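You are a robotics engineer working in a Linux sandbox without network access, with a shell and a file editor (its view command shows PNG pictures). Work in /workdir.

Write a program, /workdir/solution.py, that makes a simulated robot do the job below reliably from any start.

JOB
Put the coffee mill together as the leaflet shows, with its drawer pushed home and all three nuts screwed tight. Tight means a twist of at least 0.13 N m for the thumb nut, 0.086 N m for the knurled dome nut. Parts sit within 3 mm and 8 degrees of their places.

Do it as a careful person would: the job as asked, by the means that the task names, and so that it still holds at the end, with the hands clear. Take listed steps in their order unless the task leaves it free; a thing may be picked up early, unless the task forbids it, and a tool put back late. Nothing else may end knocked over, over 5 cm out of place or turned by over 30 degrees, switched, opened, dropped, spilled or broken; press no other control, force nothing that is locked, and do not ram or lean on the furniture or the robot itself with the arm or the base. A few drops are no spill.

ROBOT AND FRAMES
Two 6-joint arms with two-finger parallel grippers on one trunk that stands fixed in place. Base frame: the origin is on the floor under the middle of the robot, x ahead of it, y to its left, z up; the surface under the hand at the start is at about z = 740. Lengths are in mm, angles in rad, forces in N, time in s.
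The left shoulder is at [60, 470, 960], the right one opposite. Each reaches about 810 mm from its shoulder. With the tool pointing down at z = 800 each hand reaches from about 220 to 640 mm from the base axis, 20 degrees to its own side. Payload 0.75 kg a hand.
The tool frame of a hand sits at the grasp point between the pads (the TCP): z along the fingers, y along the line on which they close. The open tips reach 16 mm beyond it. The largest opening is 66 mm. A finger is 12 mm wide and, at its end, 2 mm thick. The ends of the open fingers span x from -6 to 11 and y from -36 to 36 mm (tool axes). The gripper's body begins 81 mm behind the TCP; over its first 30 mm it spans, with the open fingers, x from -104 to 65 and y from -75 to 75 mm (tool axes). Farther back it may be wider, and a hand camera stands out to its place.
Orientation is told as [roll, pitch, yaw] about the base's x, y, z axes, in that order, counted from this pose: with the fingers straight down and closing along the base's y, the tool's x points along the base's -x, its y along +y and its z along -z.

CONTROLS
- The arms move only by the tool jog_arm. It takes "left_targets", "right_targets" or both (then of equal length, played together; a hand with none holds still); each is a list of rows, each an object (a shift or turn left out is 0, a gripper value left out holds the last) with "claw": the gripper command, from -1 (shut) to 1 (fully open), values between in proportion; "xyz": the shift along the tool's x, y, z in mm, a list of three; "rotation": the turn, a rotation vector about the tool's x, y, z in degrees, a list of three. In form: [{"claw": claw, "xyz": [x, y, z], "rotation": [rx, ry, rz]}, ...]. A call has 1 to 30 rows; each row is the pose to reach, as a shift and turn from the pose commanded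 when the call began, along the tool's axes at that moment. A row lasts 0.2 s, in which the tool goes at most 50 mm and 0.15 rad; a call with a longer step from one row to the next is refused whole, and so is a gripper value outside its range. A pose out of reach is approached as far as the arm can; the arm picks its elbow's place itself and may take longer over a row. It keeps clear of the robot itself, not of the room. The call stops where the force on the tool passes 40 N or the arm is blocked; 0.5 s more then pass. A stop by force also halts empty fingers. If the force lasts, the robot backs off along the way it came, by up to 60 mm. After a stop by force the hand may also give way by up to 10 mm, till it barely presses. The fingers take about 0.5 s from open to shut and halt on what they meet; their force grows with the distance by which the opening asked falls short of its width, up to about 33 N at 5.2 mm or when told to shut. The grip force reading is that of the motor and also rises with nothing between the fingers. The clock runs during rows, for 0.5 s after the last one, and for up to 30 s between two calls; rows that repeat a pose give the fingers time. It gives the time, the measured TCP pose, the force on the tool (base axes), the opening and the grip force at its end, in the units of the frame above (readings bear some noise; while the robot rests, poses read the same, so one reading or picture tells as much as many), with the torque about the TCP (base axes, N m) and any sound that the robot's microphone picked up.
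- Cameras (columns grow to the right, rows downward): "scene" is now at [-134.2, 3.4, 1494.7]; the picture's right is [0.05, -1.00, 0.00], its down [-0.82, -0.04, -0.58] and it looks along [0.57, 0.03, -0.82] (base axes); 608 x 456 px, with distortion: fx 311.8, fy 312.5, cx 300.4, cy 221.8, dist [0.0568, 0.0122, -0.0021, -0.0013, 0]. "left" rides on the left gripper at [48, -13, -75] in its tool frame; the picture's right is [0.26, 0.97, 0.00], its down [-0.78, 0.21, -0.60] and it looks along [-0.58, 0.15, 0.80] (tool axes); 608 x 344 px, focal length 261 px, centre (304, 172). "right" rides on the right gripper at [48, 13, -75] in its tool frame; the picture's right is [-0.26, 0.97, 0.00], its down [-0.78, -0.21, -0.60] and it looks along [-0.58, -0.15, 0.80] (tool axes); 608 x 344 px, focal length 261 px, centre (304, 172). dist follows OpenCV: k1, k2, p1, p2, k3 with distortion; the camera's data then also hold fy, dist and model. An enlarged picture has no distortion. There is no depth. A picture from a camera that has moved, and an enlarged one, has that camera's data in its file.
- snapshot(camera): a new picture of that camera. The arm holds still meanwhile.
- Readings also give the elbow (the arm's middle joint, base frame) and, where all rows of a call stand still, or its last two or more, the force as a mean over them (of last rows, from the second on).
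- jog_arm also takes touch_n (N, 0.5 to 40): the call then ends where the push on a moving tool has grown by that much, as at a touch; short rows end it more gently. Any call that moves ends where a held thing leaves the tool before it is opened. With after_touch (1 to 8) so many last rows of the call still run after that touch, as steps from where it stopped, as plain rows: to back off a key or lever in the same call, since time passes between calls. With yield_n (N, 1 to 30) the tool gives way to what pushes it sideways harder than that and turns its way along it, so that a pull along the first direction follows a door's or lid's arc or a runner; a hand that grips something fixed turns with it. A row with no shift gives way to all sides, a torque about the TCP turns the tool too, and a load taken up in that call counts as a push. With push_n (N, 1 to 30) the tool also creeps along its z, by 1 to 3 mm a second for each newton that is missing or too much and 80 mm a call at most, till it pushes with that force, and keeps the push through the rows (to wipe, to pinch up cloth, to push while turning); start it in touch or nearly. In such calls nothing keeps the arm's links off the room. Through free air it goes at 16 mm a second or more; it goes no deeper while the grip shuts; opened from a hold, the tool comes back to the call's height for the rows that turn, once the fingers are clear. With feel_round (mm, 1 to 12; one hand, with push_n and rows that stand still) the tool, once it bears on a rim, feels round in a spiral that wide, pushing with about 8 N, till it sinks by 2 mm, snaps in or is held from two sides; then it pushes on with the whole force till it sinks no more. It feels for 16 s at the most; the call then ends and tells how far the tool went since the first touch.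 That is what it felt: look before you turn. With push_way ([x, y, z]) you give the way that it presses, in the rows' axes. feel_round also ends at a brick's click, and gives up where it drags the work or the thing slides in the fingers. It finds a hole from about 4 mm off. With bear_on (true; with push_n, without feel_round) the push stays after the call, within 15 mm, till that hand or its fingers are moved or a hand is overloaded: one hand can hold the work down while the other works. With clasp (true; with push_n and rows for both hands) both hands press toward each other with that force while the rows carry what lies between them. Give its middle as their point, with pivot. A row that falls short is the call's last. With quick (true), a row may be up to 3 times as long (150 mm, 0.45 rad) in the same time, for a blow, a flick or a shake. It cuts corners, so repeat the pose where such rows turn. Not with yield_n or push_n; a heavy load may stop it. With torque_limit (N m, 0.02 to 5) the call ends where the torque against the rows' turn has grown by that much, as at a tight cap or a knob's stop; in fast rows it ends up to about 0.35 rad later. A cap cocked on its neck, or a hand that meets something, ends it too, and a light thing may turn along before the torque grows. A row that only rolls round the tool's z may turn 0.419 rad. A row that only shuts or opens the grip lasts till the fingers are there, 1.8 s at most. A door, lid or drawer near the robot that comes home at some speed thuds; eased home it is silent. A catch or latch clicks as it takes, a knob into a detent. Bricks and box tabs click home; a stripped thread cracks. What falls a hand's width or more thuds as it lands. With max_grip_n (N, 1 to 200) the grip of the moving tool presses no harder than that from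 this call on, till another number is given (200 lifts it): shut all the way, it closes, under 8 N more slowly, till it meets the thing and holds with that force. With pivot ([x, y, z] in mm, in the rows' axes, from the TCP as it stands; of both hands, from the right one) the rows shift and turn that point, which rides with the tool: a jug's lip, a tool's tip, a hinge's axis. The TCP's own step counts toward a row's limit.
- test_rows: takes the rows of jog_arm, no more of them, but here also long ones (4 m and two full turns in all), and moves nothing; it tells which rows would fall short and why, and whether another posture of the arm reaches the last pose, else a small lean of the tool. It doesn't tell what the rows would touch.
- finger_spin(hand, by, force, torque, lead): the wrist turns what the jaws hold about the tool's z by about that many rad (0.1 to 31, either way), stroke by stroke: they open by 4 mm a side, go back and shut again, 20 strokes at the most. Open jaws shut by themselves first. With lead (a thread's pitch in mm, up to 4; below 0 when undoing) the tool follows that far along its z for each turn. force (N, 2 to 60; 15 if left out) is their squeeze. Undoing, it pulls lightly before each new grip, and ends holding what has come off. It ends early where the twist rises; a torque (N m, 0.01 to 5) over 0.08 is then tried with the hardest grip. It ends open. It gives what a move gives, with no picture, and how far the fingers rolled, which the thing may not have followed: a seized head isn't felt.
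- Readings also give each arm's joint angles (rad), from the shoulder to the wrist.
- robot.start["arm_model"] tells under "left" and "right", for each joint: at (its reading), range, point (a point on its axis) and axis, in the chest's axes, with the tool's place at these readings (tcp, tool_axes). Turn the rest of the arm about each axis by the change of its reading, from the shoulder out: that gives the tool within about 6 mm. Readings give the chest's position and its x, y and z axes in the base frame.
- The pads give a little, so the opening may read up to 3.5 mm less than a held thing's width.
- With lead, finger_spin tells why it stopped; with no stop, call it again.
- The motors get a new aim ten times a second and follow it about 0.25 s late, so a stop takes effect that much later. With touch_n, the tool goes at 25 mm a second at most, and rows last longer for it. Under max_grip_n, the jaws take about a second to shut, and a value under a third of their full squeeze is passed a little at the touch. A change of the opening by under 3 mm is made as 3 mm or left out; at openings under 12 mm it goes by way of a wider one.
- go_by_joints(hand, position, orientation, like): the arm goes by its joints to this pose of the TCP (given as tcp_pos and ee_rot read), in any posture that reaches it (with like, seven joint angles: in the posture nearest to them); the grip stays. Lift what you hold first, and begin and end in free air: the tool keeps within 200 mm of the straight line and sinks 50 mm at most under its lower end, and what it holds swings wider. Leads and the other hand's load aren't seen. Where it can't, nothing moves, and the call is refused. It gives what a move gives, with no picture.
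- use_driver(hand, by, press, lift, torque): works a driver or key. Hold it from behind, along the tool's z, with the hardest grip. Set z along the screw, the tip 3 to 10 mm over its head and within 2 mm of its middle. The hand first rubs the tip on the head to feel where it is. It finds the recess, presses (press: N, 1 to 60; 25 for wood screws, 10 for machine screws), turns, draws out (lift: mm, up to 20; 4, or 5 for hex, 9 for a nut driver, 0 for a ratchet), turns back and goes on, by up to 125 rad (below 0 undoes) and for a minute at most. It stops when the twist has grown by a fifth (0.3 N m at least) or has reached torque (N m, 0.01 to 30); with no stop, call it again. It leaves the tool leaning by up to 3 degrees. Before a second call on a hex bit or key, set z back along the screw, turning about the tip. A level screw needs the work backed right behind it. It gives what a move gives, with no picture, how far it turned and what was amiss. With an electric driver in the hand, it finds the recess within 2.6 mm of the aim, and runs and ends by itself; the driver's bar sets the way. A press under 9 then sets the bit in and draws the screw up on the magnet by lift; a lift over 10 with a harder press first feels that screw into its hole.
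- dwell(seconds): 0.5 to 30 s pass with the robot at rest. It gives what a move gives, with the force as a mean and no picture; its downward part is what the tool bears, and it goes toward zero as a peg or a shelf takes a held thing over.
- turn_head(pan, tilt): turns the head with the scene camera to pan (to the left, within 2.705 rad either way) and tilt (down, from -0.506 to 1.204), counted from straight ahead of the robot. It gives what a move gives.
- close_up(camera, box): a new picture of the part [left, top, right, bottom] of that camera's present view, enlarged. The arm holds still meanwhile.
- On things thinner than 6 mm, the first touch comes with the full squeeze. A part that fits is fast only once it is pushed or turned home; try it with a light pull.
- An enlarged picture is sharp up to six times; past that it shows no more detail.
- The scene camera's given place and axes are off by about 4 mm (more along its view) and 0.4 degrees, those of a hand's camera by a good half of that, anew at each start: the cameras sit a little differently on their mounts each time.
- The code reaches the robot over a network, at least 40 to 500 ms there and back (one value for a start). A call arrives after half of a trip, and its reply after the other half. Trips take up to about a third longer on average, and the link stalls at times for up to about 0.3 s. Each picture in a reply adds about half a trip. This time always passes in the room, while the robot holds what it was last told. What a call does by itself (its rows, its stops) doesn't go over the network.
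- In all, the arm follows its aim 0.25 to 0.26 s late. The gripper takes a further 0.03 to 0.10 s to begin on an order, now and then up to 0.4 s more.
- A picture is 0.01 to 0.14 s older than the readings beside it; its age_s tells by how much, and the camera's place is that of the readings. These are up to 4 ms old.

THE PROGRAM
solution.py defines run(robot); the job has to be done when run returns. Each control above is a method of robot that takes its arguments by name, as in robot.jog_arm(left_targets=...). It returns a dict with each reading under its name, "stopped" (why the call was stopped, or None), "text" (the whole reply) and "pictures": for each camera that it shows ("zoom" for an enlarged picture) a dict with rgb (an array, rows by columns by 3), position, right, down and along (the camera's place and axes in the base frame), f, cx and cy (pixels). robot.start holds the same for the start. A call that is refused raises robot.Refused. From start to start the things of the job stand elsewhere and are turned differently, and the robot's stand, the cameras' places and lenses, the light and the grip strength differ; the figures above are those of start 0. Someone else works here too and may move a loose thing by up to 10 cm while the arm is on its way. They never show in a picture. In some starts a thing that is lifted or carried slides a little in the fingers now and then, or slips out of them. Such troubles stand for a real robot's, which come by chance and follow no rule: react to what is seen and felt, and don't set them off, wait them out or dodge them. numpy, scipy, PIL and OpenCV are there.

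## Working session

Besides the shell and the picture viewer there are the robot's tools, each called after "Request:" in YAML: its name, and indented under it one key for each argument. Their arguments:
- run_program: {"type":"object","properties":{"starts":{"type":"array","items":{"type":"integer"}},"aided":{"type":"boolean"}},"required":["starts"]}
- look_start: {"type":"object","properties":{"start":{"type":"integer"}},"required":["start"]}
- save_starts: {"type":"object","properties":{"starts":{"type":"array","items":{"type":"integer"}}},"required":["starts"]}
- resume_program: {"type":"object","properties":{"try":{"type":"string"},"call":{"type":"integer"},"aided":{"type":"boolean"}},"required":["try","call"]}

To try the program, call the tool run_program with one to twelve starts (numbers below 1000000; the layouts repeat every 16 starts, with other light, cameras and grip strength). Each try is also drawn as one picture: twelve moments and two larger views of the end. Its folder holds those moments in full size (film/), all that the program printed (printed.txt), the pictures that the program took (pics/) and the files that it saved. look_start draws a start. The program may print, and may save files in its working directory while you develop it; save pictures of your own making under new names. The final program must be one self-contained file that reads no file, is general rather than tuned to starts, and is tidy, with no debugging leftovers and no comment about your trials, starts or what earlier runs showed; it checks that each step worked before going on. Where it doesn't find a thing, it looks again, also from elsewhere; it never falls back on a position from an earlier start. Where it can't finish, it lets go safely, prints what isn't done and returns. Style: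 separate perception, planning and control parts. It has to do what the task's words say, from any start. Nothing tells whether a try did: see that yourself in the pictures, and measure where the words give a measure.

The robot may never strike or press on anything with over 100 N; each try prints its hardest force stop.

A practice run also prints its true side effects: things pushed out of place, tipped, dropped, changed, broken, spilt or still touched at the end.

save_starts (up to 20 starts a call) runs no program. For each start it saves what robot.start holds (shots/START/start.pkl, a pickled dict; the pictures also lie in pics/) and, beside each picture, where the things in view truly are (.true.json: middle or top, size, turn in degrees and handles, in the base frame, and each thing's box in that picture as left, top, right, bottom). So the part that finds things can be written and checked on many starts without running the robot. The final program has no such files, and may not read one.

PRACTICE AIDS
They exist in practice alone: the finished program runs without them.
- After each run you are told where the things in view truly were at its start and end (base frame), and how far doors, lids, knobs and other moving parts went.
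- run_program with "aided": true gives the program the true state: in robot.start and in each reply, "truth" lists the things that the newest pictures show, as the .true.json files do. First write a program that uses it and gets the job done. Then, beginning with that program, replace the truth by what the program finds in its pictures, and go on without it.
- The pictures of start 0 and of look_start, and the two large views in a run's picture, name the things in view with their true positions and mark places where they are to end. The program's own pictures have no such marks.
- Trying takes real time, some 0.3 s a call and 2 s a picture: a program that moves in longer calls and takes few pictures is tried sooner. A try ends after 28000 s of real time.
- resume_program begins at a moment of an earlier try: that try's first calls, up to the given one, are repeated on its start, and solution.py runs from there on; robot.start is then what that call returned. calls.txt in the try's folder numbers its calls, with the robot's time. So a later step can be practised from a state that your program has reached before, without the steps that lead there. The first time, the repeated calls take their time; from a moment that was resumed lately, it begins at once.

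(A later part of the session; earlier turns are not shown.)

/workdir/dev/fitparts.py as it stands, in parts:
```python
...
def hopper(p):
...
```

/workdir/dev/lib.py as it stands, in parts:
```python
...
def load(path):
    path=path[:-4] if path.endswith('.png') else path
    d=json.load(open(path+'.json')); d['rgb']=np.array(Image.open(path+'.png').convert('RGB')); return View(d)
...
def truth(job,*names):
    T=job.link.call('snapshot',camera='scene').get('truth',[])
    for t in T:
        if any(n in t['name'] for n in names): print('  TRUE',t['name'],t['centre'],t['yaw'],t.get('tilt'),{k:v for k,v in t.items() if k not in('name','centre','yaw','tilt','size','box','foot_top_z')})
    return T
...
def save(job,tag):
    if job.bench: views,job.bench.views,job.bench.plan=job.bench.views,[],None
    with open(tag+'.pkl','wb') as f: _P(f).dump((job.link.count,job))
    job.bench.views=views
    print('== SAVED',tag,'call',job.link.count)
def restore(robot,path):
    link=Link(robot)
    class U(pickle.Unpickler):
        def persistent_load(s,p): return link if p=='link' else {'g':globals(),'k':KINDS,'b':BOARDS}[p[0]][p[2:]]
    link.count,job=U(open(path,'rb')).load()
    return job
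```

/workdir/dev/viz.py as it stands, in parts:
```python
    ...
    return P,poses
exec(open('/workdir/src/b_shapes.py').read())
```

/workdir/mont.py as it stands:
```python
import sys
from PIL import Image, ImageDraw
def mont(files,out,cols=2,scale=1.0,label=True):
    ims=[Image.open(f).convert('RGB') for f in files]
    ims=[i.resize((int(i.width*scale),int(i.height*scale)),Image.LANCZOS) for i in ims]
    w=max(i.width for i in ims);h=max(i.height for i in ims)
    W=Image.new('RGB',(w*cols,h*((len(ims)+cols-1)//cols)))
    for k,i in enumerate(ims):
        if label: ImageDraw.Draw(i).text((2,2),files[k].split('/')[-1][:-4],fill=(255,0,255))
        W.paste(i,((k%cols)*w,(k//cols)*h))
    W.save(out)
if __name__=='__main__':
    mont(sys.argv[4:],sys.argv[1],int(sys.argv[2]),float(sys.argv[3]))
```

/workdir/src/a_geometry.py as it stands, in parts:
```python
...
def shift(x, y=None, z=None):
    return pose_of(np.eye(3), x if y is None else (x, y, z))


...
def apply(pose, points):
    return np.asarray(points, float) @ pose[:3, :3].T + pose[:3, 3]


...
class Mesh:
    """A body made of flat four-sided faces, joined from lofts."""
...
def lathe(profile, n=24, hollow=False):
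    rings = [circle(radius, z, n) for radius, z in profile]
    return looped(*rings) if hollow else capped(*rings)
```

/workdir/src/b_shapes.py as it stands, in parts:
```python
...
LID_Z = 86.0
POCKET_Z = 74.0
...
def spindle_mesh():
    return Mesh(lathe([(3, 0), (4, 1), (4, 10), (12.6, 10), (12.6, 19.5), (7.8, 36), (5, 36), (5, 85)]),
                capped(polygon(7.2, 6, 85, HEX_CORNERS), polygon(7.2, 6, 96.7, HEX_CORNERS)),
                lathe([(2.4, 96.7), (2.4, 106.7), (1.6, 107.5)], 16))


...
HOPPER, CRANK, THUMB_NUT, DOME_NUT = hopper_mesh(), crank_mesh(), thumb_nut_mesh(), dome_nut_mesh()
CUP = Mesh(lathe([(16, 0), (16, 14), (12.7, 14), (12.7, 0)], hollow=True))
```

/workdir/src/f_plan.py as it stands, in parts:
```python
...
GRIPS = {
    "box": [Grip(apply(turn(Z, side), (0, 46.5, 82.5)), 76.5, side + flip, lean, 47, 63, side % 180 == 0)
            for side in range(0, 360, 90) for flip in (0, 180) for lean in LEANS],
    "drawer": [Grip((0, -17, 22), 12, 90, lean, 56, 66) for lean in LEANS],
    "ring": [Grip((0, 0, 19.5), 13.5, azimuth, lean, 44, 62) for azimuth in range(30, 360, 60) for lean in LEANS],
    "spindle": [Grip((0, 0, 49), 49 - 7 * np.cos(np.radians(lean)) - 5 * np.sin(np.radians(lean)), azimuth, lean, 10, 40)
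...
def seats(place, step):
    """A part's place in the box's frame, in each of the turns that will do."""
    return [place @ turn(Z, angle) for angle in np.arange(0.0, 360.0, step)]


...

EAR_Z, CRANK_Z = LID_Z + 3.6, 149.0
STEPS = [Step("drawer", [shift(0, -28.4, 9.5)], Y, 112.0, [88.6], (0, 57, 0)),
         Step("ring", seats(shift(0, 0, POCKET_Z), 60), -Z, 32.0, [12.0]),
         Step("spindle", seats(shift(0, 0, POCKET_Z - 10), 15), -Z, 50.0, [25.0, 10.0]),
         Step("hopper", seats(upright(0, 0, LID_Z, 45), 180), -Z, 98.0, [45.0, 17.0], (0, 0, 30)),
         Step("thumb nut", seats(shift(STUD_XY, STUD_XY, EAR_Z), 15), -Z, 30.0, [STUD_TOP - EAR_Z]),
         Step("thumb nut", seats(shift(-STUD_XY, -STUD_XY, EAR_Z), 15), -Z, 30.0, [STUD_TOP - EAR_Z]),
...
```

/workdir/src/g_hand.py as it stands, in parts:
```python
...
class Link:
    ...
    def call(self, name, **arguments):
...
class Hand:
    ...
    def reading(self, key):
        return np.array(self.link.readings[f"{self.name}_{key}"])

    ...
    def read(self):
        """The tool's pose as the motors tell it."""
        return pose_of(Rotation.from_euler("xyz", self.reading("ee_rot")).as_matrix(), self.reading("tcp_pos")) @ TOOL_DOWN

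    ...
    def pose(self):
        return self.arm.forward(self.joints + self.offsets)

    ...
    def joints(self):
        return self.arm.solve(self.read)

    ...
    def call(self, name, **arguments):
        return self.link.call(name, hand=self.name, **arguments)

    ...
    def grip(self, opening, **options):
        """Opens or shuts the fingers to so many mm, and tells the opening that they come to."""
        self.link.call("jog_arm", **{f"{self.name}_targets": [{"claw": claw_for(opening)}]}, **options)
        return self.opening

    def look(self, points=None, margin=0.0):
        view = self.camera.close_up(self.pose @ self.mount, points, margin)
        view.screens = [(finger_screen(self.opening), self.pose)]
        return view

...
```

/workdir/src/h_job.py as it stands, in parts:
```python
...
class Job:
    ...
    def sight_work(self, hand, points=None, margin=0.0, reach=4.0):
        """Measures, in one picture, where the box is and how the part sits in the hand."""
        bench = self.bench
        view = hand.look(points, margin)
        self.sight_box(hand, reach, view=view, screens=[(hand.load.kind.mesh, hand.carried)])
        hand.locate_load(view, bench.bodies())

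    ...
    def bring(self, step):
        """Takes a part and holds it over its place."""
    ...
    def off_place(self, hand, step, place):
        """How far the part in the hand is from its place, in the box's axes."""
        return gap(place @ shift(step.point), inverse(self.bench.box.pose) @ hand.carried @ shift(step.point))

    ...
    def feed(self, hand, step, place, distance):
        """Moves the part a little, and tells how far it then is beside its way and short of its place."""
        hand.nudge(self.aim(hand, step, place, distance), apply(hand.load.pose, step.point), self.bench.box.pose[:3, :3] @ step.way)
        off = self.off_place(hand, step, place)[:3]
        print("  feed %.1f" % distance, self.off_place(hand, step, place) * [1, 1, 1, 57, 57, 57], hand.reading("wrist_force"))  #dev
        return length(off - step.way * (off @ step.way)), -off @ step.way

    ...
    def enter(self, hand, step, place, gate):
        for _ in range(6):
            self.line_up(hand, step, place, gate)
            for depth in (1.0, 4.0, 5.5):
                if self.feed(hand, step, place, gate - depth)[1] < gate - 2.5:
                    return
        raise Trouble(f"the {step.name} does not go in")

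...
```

```bash
cd /workdir && ls runs/017_start1 runs/017_start1/film | head -60; tail -40 runs/017_start1/printed.txt; tail -5 runs/017_start1/calls.txt | cut -c1-200
```

```text
runs/017_start1:
box.pkl
calls.txt
drawer.pkl
film
film.png
fits
hopper.pkl
pics
printed.txt
ring.pkl
solution.py
spindle.pkl

runs/017_start1/film:
00_0s.png
01_18s.png
02_54s.png
03_70s.png
04_95s.png
05_112s.png
06_139s.png
07_164s.png
08_205s.png
09_242s.png
10_304s.png
11_322s.png
  [59] hopper 0.56 n445 [-0.1  0.  -0.  -0.1  0.2  0. ]
  feed 54.0 [ 0.04  0.28 53.82  0.12 -0.05  0.01] [-0.3  0.3  1.1]
  [60] box 0.55 n47 [-0.1  0.5 -0.9 -0.  -0.1  0.4]
  [61] hopper 0.56 n500 [ 0.1 -0.  -0.  -0.1 -0.2 -0. ]
  feed 51.5 [-0.51  0.99 50.39  0.12 -0.03 -0.25] [-0.1 -0.1  1. ]
  feed 49.0 [-0.89  0.28 48.01  0.07 -0.06 -0.04] [-0.5  1.7  1. ]
  feed 48.0 [-0.89  0.38 47.81  0.07 -0.06 -0.05] [-1.5 -0.9  0.4]
  feed 47.5 [-0.97  0.5  47.41  0.1  -0.09 -0.08] [-2.3 -6.  -1.1]
  feed 47.5 [-0.53  0.73 47.02  0.17 -0.16 -0.14] [-1.8 -5.3 -0.2]
  feed 47.5 [-0.19  0.59 46.63  0.08 -0.24 -0.04] [1.8 2.5 0.2]
  feed 44.0 [ 0.47 -0.36 44.93  0.1  -0.1   0.01] [-0.8 -3.5  0.9]
  feed 41.0 [ 1.18  0.48 39.25 -0.08 -0.07  0.02] [1.3 1.6 1.6]
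  feed 26.0 [ 0.93  1.32 23.89  0.69 -0.11  0.04] [-1.4 -3.9  0.5]
  [62] box 0.62 n84 [ 1.1 -0.   0.2  0.1 -0.4  0.1]
  [63] hopper 0.54 n494 [-0.1  0.1 -0.   0.1  0.2 -0. ]
  feed 23.5 [-0.31  0.68 22.08  0.44 -0.19 -0.48] [-1.3 -2.8 -0.8]
  feed 21.0 [-2.22 -0.38 21.56  0.19  0.24 -0.19] [0.9 2.7 1. ]
  feed 20.0 [-1.56  1.16 19.46  0.37  0.22 -0.2 ] [1.6 3.3 0.3]
  feed 19.5 [-0.61  0.74 18.67  0.32  0.11 -0.07] [ 0.3 -0.7 -0.3]
  feed 19.5 [ 0.45  0.88 18.28  0.42  0.01 -0.05] [-1.6 -3.8 -1.4]
  feed 19.5 [-0.32 -1.45 21.    0.09  0.01 -0.14] [-1.8 -8.5 -0.7]
  feed 16.0 [ 0.61 -0.75 15.84 -0.09 -0.12  0.18] [0.9 4.2 0.4]
  feed 13.0 [ 0.8  -0.14 12.93  0.22 -0.03  0.12] [ 1.1 -0.6  1. ]
  down [0.28 0.32 1.12 0.16 0.06 0.17] [-0.6 -0.7  5.7]
  [64] box 0.60 n133 [ 0.1 -0.  -0.1 -0.1  0.  -0.1]
  [65] hopper 0.58 n463 [-0.3 -0.1  0.1 -0.2  0.4 -0.1]
  seen [ 0.53  0.54  1.35  0.29 -0.29  0.15] [-0.6 -0.7  5.7]
  [66] box 0.57 n253 [ 0.2  0.  -0.5 -0.1  0.  -0.1]
  [67] hopper 0.64 n424 [-0.7 -0.7  1.2 -0.3  0.5  0.3]
== SAVED hopper call 234
  TRUE coffee mill box [297.0, -78.0, 791.0] 179.0 0 {}
  TRUE mill drawer [296.0, -49.0, 769.0] 179.0 0 {}
  TRUE ring burr [297.0, -78.0, 827.0] 59.0 0 {}
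  TRUE burr spindle [297.0, -78.0, 855.0] -110.0 0 {}
  TRUE mill hopper [296.0, -79.0, 853.0] -135.0 0 {}
  TRUE mill crank [423.0, -264.0, 758.0] 24.0 0 {}
  TRUE thumb nut [553.0, -165.0, 758.0] -104.0 0 {}
  TRUE thumb nut [494.0, -156.0, 758.0] 69.0 0 {}
  TRUE knurled dome nut [576.0, -355.0, 750.0] -166.0 0 {}
  TRUE hopper board [595.0, -205.0, 745.0] -90.0 0 {}
231 319.2 s jog_arm
232 320.6 s jog_arm
233 321.6 s jog_arm
234 321.7 s close_up
235 322.4 s snapshot
```

View /workdir/start0/pics/000_scene.png

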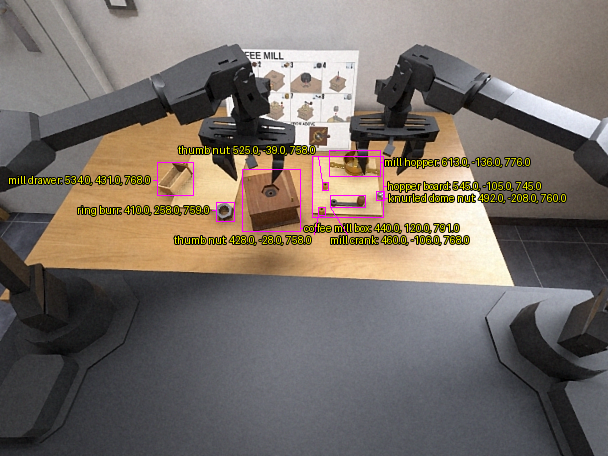

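```bash
cd /workdir && python3 - <<'E'
import re
p='src/b_shapes.py'; s=open(p).read()
s=s.replace("(4, 10), (12.6, 10), (12.6, 19.5)","(4, 14), (12.6, 14), (12.6, 19.5)")
s=s.replace("CUP = Mesh(lathe([(16, 0), (16, 14), (12.7, 14), (12.7, 0)], hollow=True))","CUP = Mesh(lathe([(16, 0), (16, 14), (4.5, 14), (4.5, 0)], hollow=True))")
open(p,'w').write(s)
p='src/f_plan.py'; s=open(p).read()
s=s.replace("EAR_Z, CRANK_Z = LID_Z + 3.6, 149.0","EAR_Z, CRANK_Z = LID_Z + 4.2, 145.7")
s=s.replace('seats(shift(0, 0, POCKET_Z - 10), 15), -Z, 50.0, [25.0, 10.0])','seats(shift(0, 0, 60.7), 15), -Z, 54.0, [24.0, 14.0])')
open(p,'w').write(s)
E
cat > solution.py <<'E'
exec(open('/workdir/dev/lib.py').read())
def run(robot):
    job=restore(robot,'/workdir/runs/017_start1/hopper.pkl')
    step=STEPS[4]
    GRIPS['thumb nut']=[g for g in GRIPS['thumb nut'] if abs(g.lean)<=0]
    hand,place=job.bring(step)
    print(hand.joints, hand.pose)
    job.enter(hand,step,place,step.gates[0])
    job.sight_work(hand, apply(hand.carried, hand.load.kind.mesh.corners), 22.0)
    print("  seen", job.off_place(hand, step, place) * [1, 1, 1, 57, 57, 57], hand.reading("wrist_force"))
    truth(job,'thumb','box')
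    job.place=place
    save(job,'nut')
E
```

```text
(no output)
```

Request:
resume_program:
  try: "017_start1"
  call: 234
  aided: true

```text
start 1: the program ran to its end; ended at 363 s after 31 calls; force stops 0; side effects: mill nut1 is still touched; picture: runs/018_start1/film.png
truly, at the start (base frame, mm): coffee mill box middle [585.0, 14.0, 791.0], turned 80.0 degrees; mill drawer middle [500.0, 296.0, 769.0], turned 143.0 degrees; ring burr middle [492.0, 176.0, 762.0], turned -5.0 degrees; burr spindle middle [667.0, 184.0, 804.0], turned -90.0 degrees; mill hopper middle [655.0, -205.0, 776.0], turned -90.0 degrees; mill crank middle [423.0, -264.0, 758.0], turned 24.0 degrees; thumb nut middle [553.0, -165.0, 758.0], turned -104.0 degrees; thumb nut middle [494.0, -156.0, 758.0], turned 69.0 degrees; knurled dome nut middle [576.0, -355.0, 750.0], turned -166.0 degrees; burr board middle [597.0, 229.0, 752.0], turned -90.0 degrees
truly, at the end (base frame, mm): coffee mill box middle [297.0, -78.0, 791.0], turned 179.0 degrees; mill drawer middle [296.0, -49.0, 769.0], turned 179.0 degrees; ring burr middle [296.0, -78.0, 827.0], turned 59.0 degrees; burr spindle middle [296.0, -78.0, 855.0], turned -110.0 degrees; mill hopper middle [296.0, -79.0, 853.0], turned -135.0 degrees; mill crank middle [423.0, -264.0, 758.0], turned 24.0 degrees; thumb nut middle [553.0, -165.0, 758.0], turned -104.0 degrees; thumb nut middle [244.0, -129.0, 845.0], turned 127.0 degrees; knurled dome nut middle [576.0, -355.0, 750.0], turned -166.0 degrees; hopper board middle [595.0, -205.0, 745.0], turned -90.0 degrees
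PICK thumb nut right 0 2.3
  [1] thumb nut 0.52 n146 [ 4.3  3.4  2.4 -0.  -0.2  0.2]
  [2] thumb nut 0.52 n248 [ 0.4 -0.2  0.5 -0.   0.3 -0.2]
  at grip [-0.18 -0.33 -0.79 -0.14 -0.14 -0.02]
  opening 17.5 [-0.79 -0.31 -1.1  -0.2  -0.02 -0.02] 33.2
  [3] thumb nut 0.56 n217 [ 0.8  0.1  0.7  0.1 -0.1 -0. ]
  held [-0.88  0.13 -1.49 -0.2   0.07  0.  ] 17.5
  [4] box 0.53 n270 [-2.  -2.5 -0.4  0.3 -0.2 -0.1]
  [5] thumb nut 0.54 n66 [-0.1 -0.1  0.2 -0.2  0.2 -0. ]
[ 1.08  0.25  1.86 -0.08  1.05  0.04] [[  -0.51   -0.86    0.01  250.1 ]
 [  -0.86    0.51    0.01 -131.48]
 [  -0.02   -0.01   -1.    884.7 ]
 [   0.      0.      0.      1.  ]]
  feed 21.5 [-0.1   1.11 19.48  0.17  0.06  0.03] [2.6 3.2 1.3]
  [6] box 0.58 n172 [-0.1 -0.2 -0.2 -0.1  0.1 -0.1]
  [7] thumb nut 0.56 n129 [-0.1 -0.2  0.2 -0.2 -0.1  0. ]
  feed 19.0 [-0.05  0.69 18.46  0.16  0.35  0.11] [-1.  -1.8  2. ]
  feed 16.5 [ 1.11  1.86 13.85  0.81 -0.13  0.01] [-3.7 -6.   1.3]
  feed 15.5 [ 0.69  0.22 13.94  0.33 -0.04 -0.03] [-0.6 -0.8 -4.6]
  feed 11.5 [-0.39 -2.   14.02 -0.21  0.28  0.05] [ 0.7  1.7 -0.9]
  feed 8.5 [-1.81 -2.47 13.07 -0.64  0.68  0.  ] [ 0.   1.9 12.1]
  feed 7.0 [-2.07 -3.18 11.6  -0.74  0.75  0.1 ] [ 1.4  1.1 14.7]
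  feed 21.5 [-0.95 -0.69 22.91 -0.03  0.1  -0.36] [ 3.4  5.8 -2.6]
  [8] box 0.58 n170 [-0.1  0.1 -0.5 -0.1 -0.  -0. ]
  [9] thumb nut 0.64 n124 [-0.4 -0.8  1.4 -5.5  3.2 -0. ]
  feed 19.0 [-0.51  0.59 21.19  0.06 -0.36  0.08] [ 3.2  9.2 -2.2]
  feed 16.5 [-0.88  1.16 16.25 -0.21 -0.04 -0.13] [2.1 1.2 2.9]
  feed 15.5 [ 0.54  0.09 14.21  0.01  0.1   0.19] [ 0.9 -0.8  3.6]
  feed 11.5 [ 0.05 -0.07 11.93 -0.    0.2   0.21] [1.5 0.5 4.9]
  feed 8.5 [ 0.39  0.55  7.41  0.46 -0.04  0.2 ] [-0.3 -2.5  2.6]
  [10] box 0.58 n164 [-0.4 -0.4 -0.4 -0.1  0.2 -0.2]
  [11] thumb nut 0.62 n125 [-0.1 -0.   0.   0.2 -0.  -0. ]
  seen [0.3  0.54 7.47 0.16 0.21 0.32] [-0.3 -2.5  2.6]
  TRUE coffee mill box [297.0, -78.0, 791.0] 179.0 0 {}
  TRUE thumb nut [553.0, -165.0, 758.0] -104.0 0 {}
  TRUE thumb nut [244.0, -129.0, 845.0] 127.0 0 {}
== SAVED nut call 265
```

```bash
cd /workdir && python3 mont.py pics/a.png 2 1 runs/018_start1/fits/{002,003,005,007,009,011}.png
```

```text
(no output)
```

View /workdir/pics/a.png

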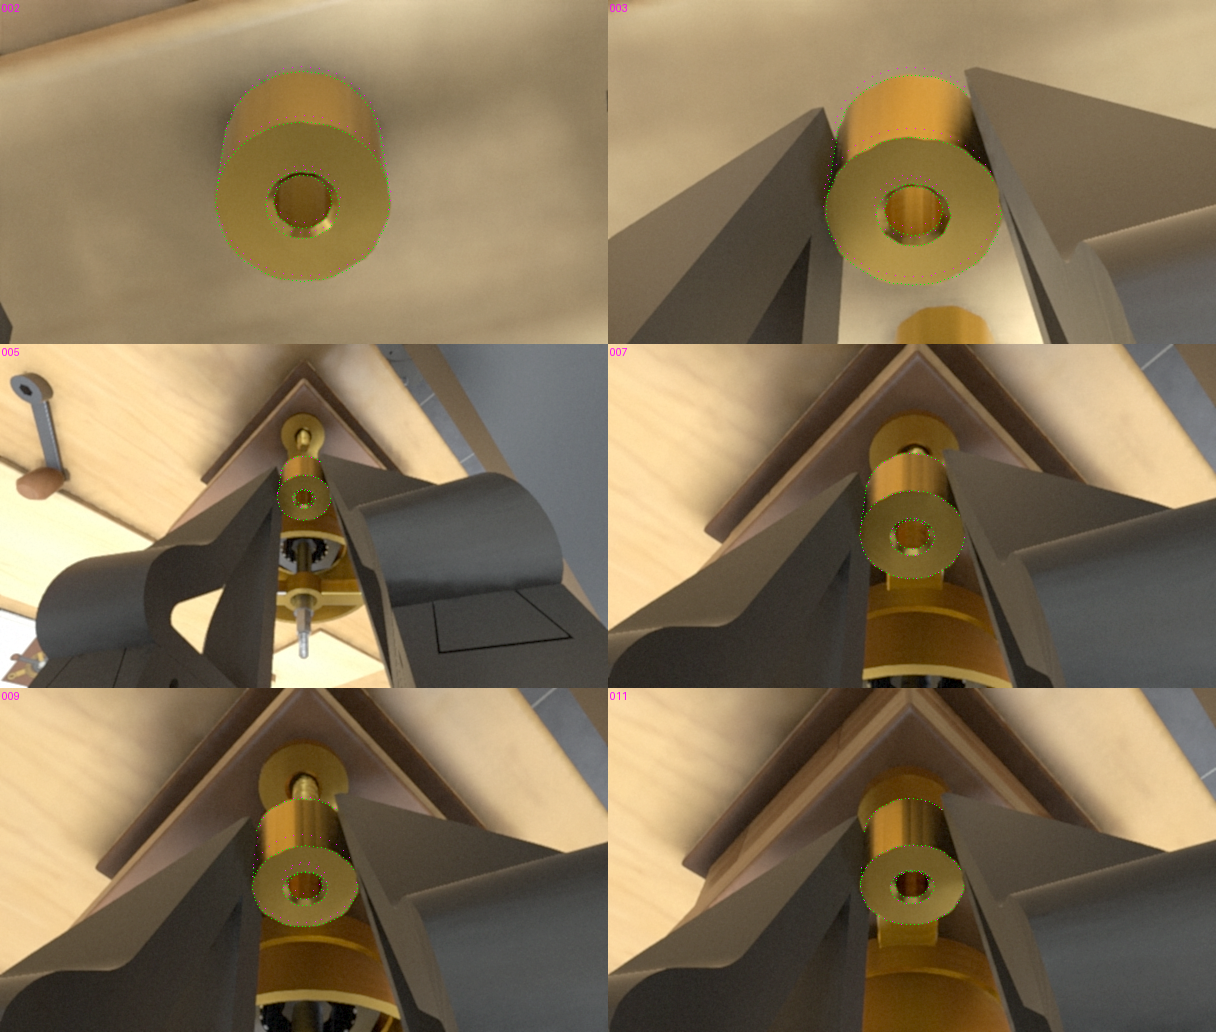

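```bash
cd /workdir && cat > solution.py <<'E'
exec(open('/workdir/dev/lib.py').read())
def run(robot):
    job=restore(robot,'/workdir/runs/018_start1/nut.pkl')
    step=STEPS[4]; hand=job.hands['right']; place=job.place
    for d in (5,3,1):
        job.feed(hand,step,place,d)
    truth(job,'thumb','box')
    job.sight_work(hand, apply(hand.carried, hand.load.kind.mesh.corners), 22.0)
    for k in range(3):
        r=hand.call('finger_spin',by=6.3,force=15,lead=1.0,torque=0.2)
        print('\n'.join(l for l in r['text'].split('\n') if not l.startswith(('left','chest','head','truth'))))
        print("  off", job.off_place(hand, step, place) * [1, 1, 1, 57, 57, 57])
        truth(job,'thumb','box')
        hand.look(apply(hand.carried, hand.load.kind.mesh.corners), 22.0)
E
```

```text
(no output)
```

Request:
resume_program:
  try: "018_start1"
  call: 265
  aided: true

```text
start 1: the program ran to its end; ended at 438 s after 14 calls; force stops 0; side effects: none; picture: runs/019_start1/film.png
truly, at the start (base frame, mm): coffee mill box middle [585.0, 14.0, 791.0], turned 80.0 degrees; mill drawer middle [500.0, 296.0, 769.0], turned 143.0 degrees; ring burr middle [492.0, 176.0, 762.0], turned -5.0 degrees; burr spindle middle [667.0, 184.0, 804.0], turned -90.0 degrees; mill hopper middle [655.0, -205.0, 776.0], turned -90.0 degrees; mill crank middle [423.0, -264.0, 758.0], turned 24.0 degrees; thumb nut middle [553.0, -165.0, 758.0], turned -104.0 degrees; thumb nut middle [494.0, -156.0, 758.0], turned 69.0 degrees; knurled dome nut middle [576.0, -355.0, 750.0], turned -166.0 degrees; burr board middle [597.0, 229.0, 752.0], turned -90.0 degrees
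truly, at the end (base frame, mm): coffee mill box middle [302.0, -69.0, 791.0], turned 178.0 degrees; mill drawer middle [302.0, -39.0, 769.0], turned 178.0 degrees; ring burr middle [302.0, -69.0, 827.0], turned 58.0 degrees; burr spindle middle [302.0, -69.0, 855.0], turned -111.0 degrees; mill hopper middle [303.0, -68.0, 853.0], turned -137.0 degrees; mill crank middle [423.0, -264.0, 758.0], turned 24.0 degrees; thumb nut middle [553.0, -165.0, 758.0], turned -104.0 degrees; thumb nut middle [248.0, -120.0, 844.0], turned -114.0 degrees; hopper board middle [595.0, -205.0, 745.0], turned -90.0 degrees
9] [-2.9 -6.9 15.6]
  feed 1.0 [-0.8  -1.15  2.88 -0.08  0.3  -0.3 ] [-1.8 -5.4 16. ]
  TRUE coffee mill box [297.0, -78.0, 791.0] 179.0 0 {}
  TRUE thumb nut [553.0, -165.0, 758.0] -104.0 0 {}
  [1] box 0.61 n158 [ 0.1 -0.1  0.6  0.1  0.  -0.1]
  [2] thumb nut 0.60 n137 [-0.8 -1.6  4.5 -0.4 -0.  -0. ]
  STOP 271 finger_spin the force on the tool changed by as much as was asked; the commanded pose is now the measured one
time_s: 429.9
right_tcp_pos: [251.4, -131.5, 866.7]
right_ee_rot: [0.063, -0.054, -0.483]
right_wrist_force: [-0.6, -1.3, -0.1]
right_ft_torque: [0.18, -0.19, 0.04]
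right_gripper_width: 65.5
right_grip_force: 0.2
right_joint angles: [1.084, 0.243, 0.0, 1.936, -0.068, 0.901, 1.606]
right_elbow: [120.9, -354.8, 1237.0]
stopped: the force on the tool changed by as much as was asked; the commanded pose is now the measured one
fingers rolled: 4.712
strokes: 5
  off [ -0.53  -5.68  26.02  -3.77  -9.2  -88.5 ]
  TRUE coffee mill box [302.0, -69.0, 791.0] 178.0 0 {}
  TRUE thumb nut [553.0, -165.0, 758.0] -104.0 0 {}
  TRUE thumb nut [248.0, -120.0, 844.0] -114.0 0 {}
  STOP 274 finger_spin the jaws are shut, and hold nothing
time_s: 435.1
right_tcp_pos: [250.6, -131.3, 866.8]
right_ee_rot: [0.061, -0.051, -0.485]
right_wrist_force: [-1.1, -0.4, 0.0]
right_mean force: [-1.04, -0.39, 0.16]
right_ft_torque: [-0.14, -0.02, -0.05]
right_gripper_width: 0.0
right_grip_force: 25.4
right_joint angles: [1.084, 0.243, 0.0, 1.936, -0.063, 0.904, 1.604]
right_elbow: [120.9, -354.8, 1237.0]
fingers rolled: 0.0
strokes: 0
stopped: the jaws are shut, and hold nothing
  off [  0.31  -5.9   26.14  -3.6   -9.35 -88.62]
  TRUE coffee mill box [302.0, -69.0, 791.0] 178.0 0 {}
  TRUE thumb nut [553.0, -165.0, 758.0] -104.0 0 {}
  TRUE thumb nut [248.0, -120.0, 844.0] -114.0 0 {}
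  STOP 277 finger_spin the jaws are shut, and hold nothing
time_s: 437.4
right_tcp_pos: [250.7, -131.3, 866.8]
right_ee_rot: [0.061, -0.051, -0.485]
right_wrist_force: [-0.2, 0.0, 0.2]
right_mean force: [-0.79, -0.1, 0.23]
right_ft_torque: [-0.14, -0.01, -0.03]
right_gripper_width: 0.0
right_grip_force: 25.1
right_joint angles: [1.084, 0.243, 0.0, 1.934, -0.063, 0.904, 1.604]
right_elbow: [120.9, -354.8, 1237.0]
fingers rolled: 0.0
strokes: 0
stopped: the jaws are shut, and hold nothing
  off [  0.2   -5.91  26.14  -3.6   -9.35 -88.62]
  TRUE coffee mill box [302.0, -69.0, 791.0] 178.0 0 {}
  TRUE thumb nut [553.0, -165.0, 758.0] -104.0 0 {}
  TRUE thumb nut [248.0, -120.0, 844.0] -114.0 0 {}
```

```bash
cd /workdir && head -8 runs/019_start1/printed.txt; tail -16 runs/019_start1/calls.txt; ls runs/019_start1/film runs/019_start1/pics; python3 mont.py pics/a.png 2 1 runs/019_start1/pics/*zoom.png
```

```text
  feed 5.0 [0.29 0.53 7.48 0.11 0.24 0.26] [-1.8 -5.  10.3]
  feed 3.0 [ 0.05 -0.07  6.31  0.05  0.2  -0.09] [-2.9 -6.9 15.6]
  feed 1.0 [-0.8  -1.15  2.88 -0.08  0.3  -0.3 ] [-1.8 -5.4 16. ]
  TRUE coffee mill box [297.0, -78.0, 791.0] 179.0 0 {}
  TRUE thumb nut [553.0, -165.0, 758.0] -104.0 0 {}
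  [1] box 0.61 n158 [ 0.1 -0.1  0.6  0.1  0.  -0.1]
  [2] thumb nut 0.60 n137 [-0.8 -1.6  4.5 -0.4 -0.  -0. ]
  STOP 271 finger_spin the force on the tool changed by as much as was asked; the commanded pose is now the measured one
264 362.1 s close_up
265 362.8 s snapshot
266 364.1 s jog_arm
267 365.3 s jog_arm
268 366.5 s jog_arm
269 366.6 s snapshot
270 366.7 s close_up
271 429.9 s finger_spin
272 430.0 s snapshot
273 430.2 s close_up
274 435.1 s finger_spin
275 435.1 s snapshot
276 435.3 s close_up
277 437.4 s finger_spin
278 437.5 s snapshot
279 437.7 s close_up
runs/019_start1/film:
00_322s.png
01_342s.png
02_361s.png
03_361s.png
04_363s.png
05_367s.png
06_430s.png
07_430s.png
08_435s.png
09_435s.png
10_438s.png
11_438s.png

runs/019_start1/pics:
305_scene.json
305_scene.png
309_scene.json
309_scene.png
310_zoom.json
310_zoom.png
313_scene.json
313_scene.png
314_zoom.json
314_zoom.png
316_scene.json
316_scene.png
317_zoom.json
317_zoom.png
319_scene.json
319_scene.png
320_zoom.json
320_zoom.png
```

View /workdir/runs/019_start1/film.png

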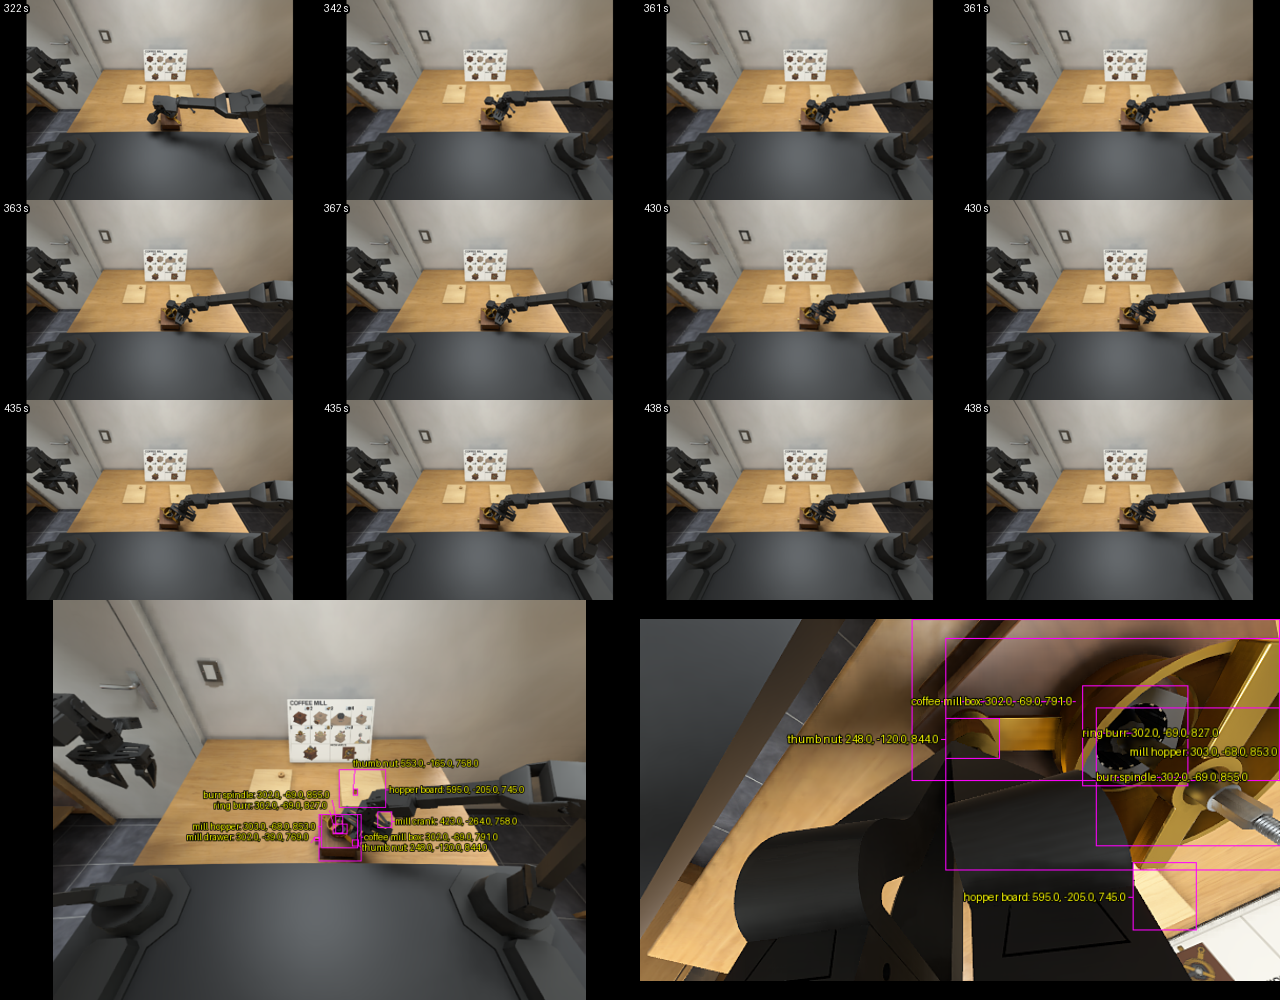

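```bash
cd /workdir && cat > solution.py <<'E'
exec(open('/workdir/dev/lib.py').read())
def rows(hand,R,**k):
    return hand.link.call('jog_arm',**{hand.name+'_targets':R},**k)
def roll(hand,deg,**k):
    n=int(np.ceil(abs(deg)/k.pop('rate',23)))
    return rows(hand,[{'rotation':[0,0,deg*(i+1)/n]} for i in range(n)],**k)
def tr(job):
    T=job.link.call('snapshot',camera='scene').get('truth',[])
    return [(t['centre'],t['yaw']) for t in T if ('thumb' in t['name'] and t['centre'][2]>800) or 'box' in t['name']]
def run(robot):
    job=restore(robot,'/workdir/runs/018_start1/nut.pkl')
    step=STEPS[4]; hand=job.hands['right']; place=job.place
    roll(hand,45); print(hand.reading('ft_torque'),hand.reading('wrist_force'),tr(job))
    for k in range(24):
        hand.grip(26); roll(hand,-90); t0=hand.reading('ft_torque')[2]
        w=hand.grip(0); roll(hand,90)
        print(k,'w',w,hand.opening,t0,hand.reading('ft_torque'),hand.reading('wrist_force'),hand.pose[:3,3],hand.joints[5].round(3),tr(job) if k%2 else '')
        if k%4==3: hand.look(apply(hand.pose,[[0,0,10]]),30)
E
```

```text
(no output)
```

Request:
resume_program:
  try: "018_start1"
  call: 265
  aided: true

```text
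start 1: the program ran to its end; ended at 488 s after 116 calls; force stops 0; side effects: mill nut1 is still touched; picture: runs/020_start1/film.png
truly, at the start (base frame, mm): coffee mill box middle [585.0, 14.0, 791.0], turned 80.0 degrees; mill drawer middle [500.0, 296.0, 769.0], turned 143.0 degrees; ring burr middle [492.0, 176.0, 762.0], turned -5.0 degrees; burr spindle middle [667.0, 184.0, 804.0], turned -90.0 degrees; mill hopper middle [655.0, -205.0, 776.0], turned -90.0 degrees; mill crank middle [423.0, -264.0, 758.0], turned 24.0 degrees; thumb nut middle [553.0, -165.0, 758.0], turned -104.0 degrees; thumb nut middle [494.0, -156.0, 758.0], turned 69.0 degrees; knurled dome nut middle [576.0, -355.0, 750.0], turned -166.0 degrees; burr board middle [597.0, 229.0, 752.0], turned -90.0 degrees
truly, at the end (base frame, mm): coffee mill box middle [295.0, -80.0, 791.0], turned 177.0 degrees; mill drawer middle [296.0, -51.0, 769.0], turned 177.0 degrees; burr spindle middle [295.0, -80.0, 855.0], turned -112.0 degrees; mill hopper middle [294.0, -80.0, 853.0], turned -138.0 degrees; mill crank middle [423.0, -264.0, 758.0], turned 24.0 degrees; thumb nut middle [553.0, -165.0, 758.0], turned -104.0 degrees; thumb nut middle [241.0, -129.0, 839.0], turned 101.0 degrees; knurled dome nut middle [576.0, -355.0, 750.0], turned -166.0 degrees; hopper board middle [595.0, -205.0, 745.0], turned -90.0 degrees
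24 [([296.0, -78.0, 791.0], 179.0), ([243.0, -130.0, 844.0], 83.0)]
4 w 17.9 17.9 -0.09 [-0.41 -0.28  0.12] [-1.3 -2.4  1.3] [ 247.19 -132.9   852.9 ] 0.817 
5 w 18.2 17.9 -0.03 [-0.54 -0.12  0.11] [1.2 2.1 1.1] [ 247.7  -132.69  853.11] 0.822 [([296.0, -79.0, 792.0], 179.0), ([243.0, -130.0, 843.0], -98.0)]
6 w 17.9 17.9 -0.01 [-0.5  -0.1   0.04] [2.8 2.2 1.8] [ 247.59 -132.7   852.79] 0.825 
7 w 17.9 17.9 -0.07 [-0.56 -0.19  0.14] [1.8 3.6 0.2] [ 247.84 -132.6   852.73] 0.815 [([296.0, -79.0, 792.0], 179.0), ([243.0, -130.0, 843.0], 83.0)]
8 w 17.9 17.9 -0.11 [-0.52 -0.17  0.11] [ 0.3 -0.3  1.4] [ 246.36 -132.96  852.48] 0.822 
9 w 17.9 17.9 -0.08 [-0.35 -0.33  0.17] [-1.7 -1.8 -0.7] [ 246.68 -132.78  852.39] 0.812 [([295.0, -79.0, 792.0], 179.0), ([242.0, -130.0, 842.0], -97.0)]
10 w 17.9 17.9 -0.07 [-0.36 -0.26  0.08] [2.2 1.9 0.4] [ 247.18 -132.81  852.39] 0.832 
11 w 17.9 17.9 -0.11 [-0.58 -0.15  0.08] [ 1.1  3.  -0.2] [ 246.98 -132.91  852.29] 0.821 [([295.0, -79.0, 792.0], 179.0), ([242.0, -130.0, 842.0], 83.0)]
12 w 17.9 17.9 -0.08 [-0.53 -0.23  0.17] [ 0.7 -0.5 -0.3] [ 246.78 -132.88  852.29] 0.814 
13 w 17.9 17.9 -0.03 [-0.32 -0.21  0.11] [-0.2 -2.2 -0.8] [ 246.47 -132.89  852.18] 0.82 [([295.0, -80.0, 792.0], 178.0), ([242.0, -130.0, 841.0], -97.0)]
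14 w 17.9 17.9 -0.12 [-0.4  -0.25  0.09] [-1.2 -1.6  0.4] [ 246.47 -132.79  852.08] 0.823 
15 w 17.9 17.9 -0.05 [-0.42 -0.23  0.12] [0.6 0.2 0.9] [ 246.07 -133.19  851.68] 0.821 [([295.0, -80.0, 792.0], 178.0), ([242.0, -130.0, 841.0], 83.0)]
16 w 17.9 17.9 -0.11 [-0.58 -0.2   0.15] [0.3 2.4 0.2] [ 245.58 -133.46  851.49] 0.817 
17 w 17.9 17.9 -0.08 [-0.68 -0.11  0.12] [-0.4  0.7  2.5] [ 245.14 -133.34  851.67] 0.818 [([295.0, -80.0, 791.0], 178.0), ([241.0, -130.0, 840.0], -97.0)]
18 w 18.2 17.9 -0.06 [-0.57 -0.07  0.04] [1.5 1.  1.6] [ 245.87 -133.06  851.79] 0.823 
19 w 17.9 17.9 -0.04 [-0.57 -0.09  0.02] [0.2 0.9 0.4] [ 245.96 -133.29  851.57] 0.83 [([295.0, -80.0, 791.0], 178.0), ([241.0, -130.0, 840.0], 82.0)]
20 w 17.9 17.9 -0.06 [-0.49 -0.08  0.06] [ 1.3  1.3 -0.2] [ 245.62 -133.36  851.65] 0.83 
21 w 17.9 17.9 -0.11 [-0.62 -0.22  0.12] [-0.2  0.   1.8] [ 245.65 -133.26  851.67] 0.813 [([295.0, -80.0, 791.0], 178.0), ([241.0, -130.0, 839.0], -97.0)]
22 w 17.9 17.9 -0.1 [-0.38 -0.24  0.07] [-1.5 -2.3 -0.3] [ 245.96 -133.36  851.78] 0.819 
23 w 17.9 19.1 -0.06 [-0.4  -0.07  0.24] [-0.4 -1.1  0.1] [ 243.6  -132.75  851.35] 0.826 [([295.0, -80.0, 791.0], 177.0), ([241.0, -129.0, 839.0], 101.0)]
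```

```bash
cd /workdir && tail -3 runs/020_start1/calls.txt; cat > dev/x.py <<'E'
def rows(hand,R,**k):
    return hand.link.call('jog_arm',**{hand.name+'_targets':R},**k)
def roll(hand,deg,**k):
    n=int(np.ceil(abs(deg)/k.pop('rate',23)))
    return rows(hand,[{'rotation':[0,0,deg*(i+1)/n]} for i in range(n)],**k)
def tr(job,*names):
    T=job.link.call('snapshot',camera='scene').get('truth',[])
    return [(t['name'][-5:],*t['centre'],t['yaw']) for t in T if (any(n in t['name'] for n in names) and t['centre'][2]>800) or 'box' in t['name']]
def tq(hand,n=4):
    v=[hand.reading('ft_torque')[2]]
    for i in range(n): hand.link.call('dwell',seconds=0.5); v.append(hand.reading('ft_torque')[2])
    return np.array(v)
E
cat > solution.py <<'E'
exec(open('/workdir/dev/lib.py').read()); exec(open('/workdir/dev/x.py').read())
def run(robot):
    job=restore(robot,'/workdir/runs/018_start1/nut.pkl')
    step=STEPS[4]; hand=job.hands['right']; place=job.place
    print(tq(hand))
    hand.grip(26); roll(hand,-75); print('back',tq(hand),hand.joints[5]); roll(hand,10); print('fwd',tq(hand),hand.joints[5]); hand.grip(0)
    print(tq(hand),tr(job,'thumb'))
    for k in range(12):
        roll(hand,3 if k<8 else 10); print(k,hand.opening,np.degrees(hand.joints[5]).round(1),tq(hand,3),hand.reading('wrist_force'),tr(job,'thumb'))
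    hand.look(apply(hand.pose,[[0,0,10]]),30)
    hand.grip(26); roll(hand,-30); hand.grip(0); print(tr(job,'thumb'))
    for k in range(8):
        roll(hand,-3); print(k,hand.opening,np.degrees(hand.joints[5]).round(1),tq(hand,3),tr(job,'thumb'))
E
```

```text
379 487.4 s jog_arm
380 487.5 s snapshot
381 487.6 s close_up
```

Request:
resume_program:
  try: "020_start1"
  call: 381
  aided: true

```text
start 1: the program ran to its end; ended at 599 s after 126 calls; force stops 0; side effects: mill nut1 is still touched; picture: runs/021_start1/film.png
truly, at the start (base frame, mm): coffee mill box middle [585.0, 14.0, 791.0], turned 80.0 degrees; mill drawer middle [500.0, 296.0, 769.0], turned 143.0 degrees; ring burr middle [492.0, 176.0, 762.0], turned -5.0 degrees; burr spindle middle [667.0, 184.0, 804.0], turned -90.0 degrees; mill hopper middle [655.0, -205.0, 776.0], turned -90.0 degrees; mill crank middle [423.0, -264.0, 758.0], turned 24.0 degrees; thumb nut middle [553.0, -165.0, 758.0], turned -104.0 degrees; thumb nut middle [494.0, -156.0, 758.0], turned 69.0 degrees; knurled dome nut middle [576.0, -355.0, 750.0], turned -166.0 degrees; burr board middle [597.0, 229.0, 752.0], turned -90.0 degrees
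truly, at the end (base frame, mm): coffee mill box middle [300.0, -74.0, 791.0], turned 175.0 degrees; mill drawer middle [303.0, -44.0, 769.0], turned 175.0 degrees; ring burr middle [300.0, -74.0, 827.0], turned 55.0 degrees; burr spindle middle [299.0, -74.0, 855.0], turned -115.0 degrees; mill hopper middle [299.0, -75.0, 853.0], turned -140.0 degrees; mill crank middle [423.0, -264.0, 758.0], turned 24.0 degrees; thumb nut middle [553.0, -165.0, 758.0], turned -104.0 degrees; knurled dome nut middle [576.0, -355.0, 750.0], turned -166.0 degrees; hopper board middle [595.0, -205.0, 745.0], turned -90.0 degrees
box', 295.0, -80.0, 791.0, 177.0), ('b nut', 241.0, -129.0, 839.0, 100.0)]
2 17.7 -8.8 [0.34 0.21 0.22 0.17] [1.2 1.2 2.6] [('l box', 295.0, -80.0, 791.0, 177.0), ('b nut', 241.0, -129.0, 839.0, 100.0)]
3 17.7 -6.2 [0.39 0.23 0.22 0.16] [0.8 1.4 1.6] [('l box', 295.0, -80.0, 791.0, 177.0), ('b nut', 241.0, -129.0, 839.0, 99.0)]
4 17.9 -3.1 [0.4  0.27 0.25 0.2 ] [-0.1  1.   0.8] [('l box', 295.0, -80.0, 791.0, 177.0), ('b nut', 241.0, -129.0, 839.0, 99.0)]
5 18.2 -0.1 [0.37 0.25 0.19 0.19] [-1.3 -2.1  1.8] [('l box', 295.0, -80.0, 791.0, 177.0), ('b nut', 241.0, -129.0, 839.0, 98.0)]
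6 18.2 2.9 [0.37 0.27 0.21 0.21] [-2.9 -4.   3.8] [('l box', 295.0, -80.0, 791.0, 177.0), ('b nut', 241.0, -129.0, 839.0, 98.0)]
7 17.9 6.3 [0.12 0.08 0.07 0.08] [-1.4 -2.3  4.7] [('l box', 295.0, -80.0, 791.0, 177.0), ('b nut', 241.0, -129.0, 839.0, 98.0)]
8 16.8 16.2 [0.23 0.23 0.17 0.17] [-3.8 -5.6  5.8] [('l box', 295.0, -80.0, 791.0, 177.0), ('b nut', 241.0, -129.0, 839.0, 98.0)]
9 16.6 25.8 [0.36 0.24 0.21 0.19] [-4.  -4.5  4.7] [('l box', 295.0, -80.0, 791.0, 177.0), ('b nut', 241.0, -129.0, 839.0, 98.0)]
10 15.6 36.0 [0.2  0.15 0.15 0.15] [-6.2 -6.2  1.5] [('l box', 296.0, -79.0, 791.0, 176.0), ('b nut', 241.0, -127.0, 839.0, 97.0)]
  STOP 342 jog_arm stopped in row 1 (right hand): the held thing left the tool; the commanded pose is now the measured one
11 0.0 46.0 [-0.02 -0.06 -0.02  0.02] [-0.5  0.5 -0.6] [('l box', 301.0, -76.0, 791.0, 177.0), ('b nut', 246.0, -124.0, 839.0, 97.0)]
[('l box', 300.0, -74.0, 791.0, 175.0), ('b nut', 243.0, -121.0, 839.0, 96.0)]
0 0.0 13.2 [-0.08 -0.09 -0.06 -0.06] [('l box', 300.0, -74.0, 791.0, 175.0), ('b nut', 243.0, -121.0, 839.0, 96.0)]
1 0.0 10.3 [-0.06 -0.06 -0.05 -0.08] [('l box', 300.0, -74.0, 791.0, 175.0), ('b nut', 243.0, -121.0, 839.0, 96.0)]
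2 0.0 7.4 [-0.14 -0.15 -0.15 -0.15] [('l box', 300.0, -74.0, 791.0, 175.0), ('b nut', 243.0, -121.0, 839.0, 96.0)]
3 0.0 4.2 [-0.03 -0.08 -0.02 -0.06] [('l box', 300.0, -74.0, 791.0, 175.0), ('b nut', 243.0, -121.0, 839.0, 96.0)]
4 0.0 1.1 [-0.06 -0.03 -0.04 -0.06] [('l box', 300.0, -74.0, 791.0, 175.0), ('b nut', 243.0, -121.0, 839.0, 96.0)]
5 0.0 -1.8 [-0.18 -0.08 -0.06 -0.08] [('l box', 300.0, -74.0, 791.0, 175.0), ('b nut', 243.0, -121.0, 839.0, 96.0)]
6 0.0 -4.9 [-0.05 -0.02 -0.06 -0.03] [('l box', 300.0, -74.0, 791.0, 175.0), ('b nut', 243.0, -121.0, 839.0, 96.0)]
7 0.0 -7.9 [-0.13 -0.1  -0.07 -0.05] [('l box', 300.0, -74.0, 791.0, 175.0), ('b nut', 243.0, -121.0, 839.0, 96.0)]
```

```bash
cd /workdir && head -8 runs/021_start1/printed.txt; ls runs/021_start1/pics/*zoom.png runs/020_start1/pics/*zoom.png;  python3 mont.py pics/a.png 2 1 $(ls runs/020_start1/pics/*zoom.png | sed -n '1p;5,6p') runs/021_start1/pics/*zoom.png
```

```text
[0.23 0.22 0.22 0.22 0.18]
back [-0.06 -0.03 -0.07 -0.04 -0.04] -0.4707803898526736
fwd [0.14 0.14 0.13 0.09 0.12] -0.3106351153988155
[0.12 0.09 0.12 0.09 0.14] [('l box', 295.0, -80.0, 791.0, 177.0), ('b nut', 241.0, -129.0, 839.0, 100.0)]
0 17.7 -15.3 [0.29 0.28 0.2  0.24] [1.6 1.6 0.4] [('l box', 295.0, -80.0, 791.0, 177.0), ('b nut', 241.0, -129.0, 839.0, 100.0)]
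1 17.7 -12.0 [0.29 0.22 0.14 0.19] [1.8 2.3 0.4] [('l box', 295.0, -80.0, 791.0, 177.0), ('b nut', 241.0, -129.0, 839.0, 100.0)]
2 17.7 -8.8 [0.34 0.21 0.22 0.17] [1.2 1.2 2.6] [('l box', 295.0, -80.0, 791.0, 177.0), ('b nut', 241.0, -129.0, 839.0, 100.0)]
3 17.7 -6.2 [0.39 0.23 0.22 0.16] [0.8 1.4 1.6] [('l box', 295.0, -80.0, 791.0, 177.0), ('b nut', 241.0, -129.0, 839.0, 99.0)]
runs/020_start1/pics/327_zoom.png
runs/020_start1/pics/346_zoom.png
runs/020_start1/pics/365_zoom.png
runs/020_start1/pics/384_zoom.png
runs/020_start1/pics/403_zoom.png
runs/020_start1/pics/422_zoom.png
runs/021_start1/pics/428_zoom.png
runs/021_start1/pics/511_zoom.png
```

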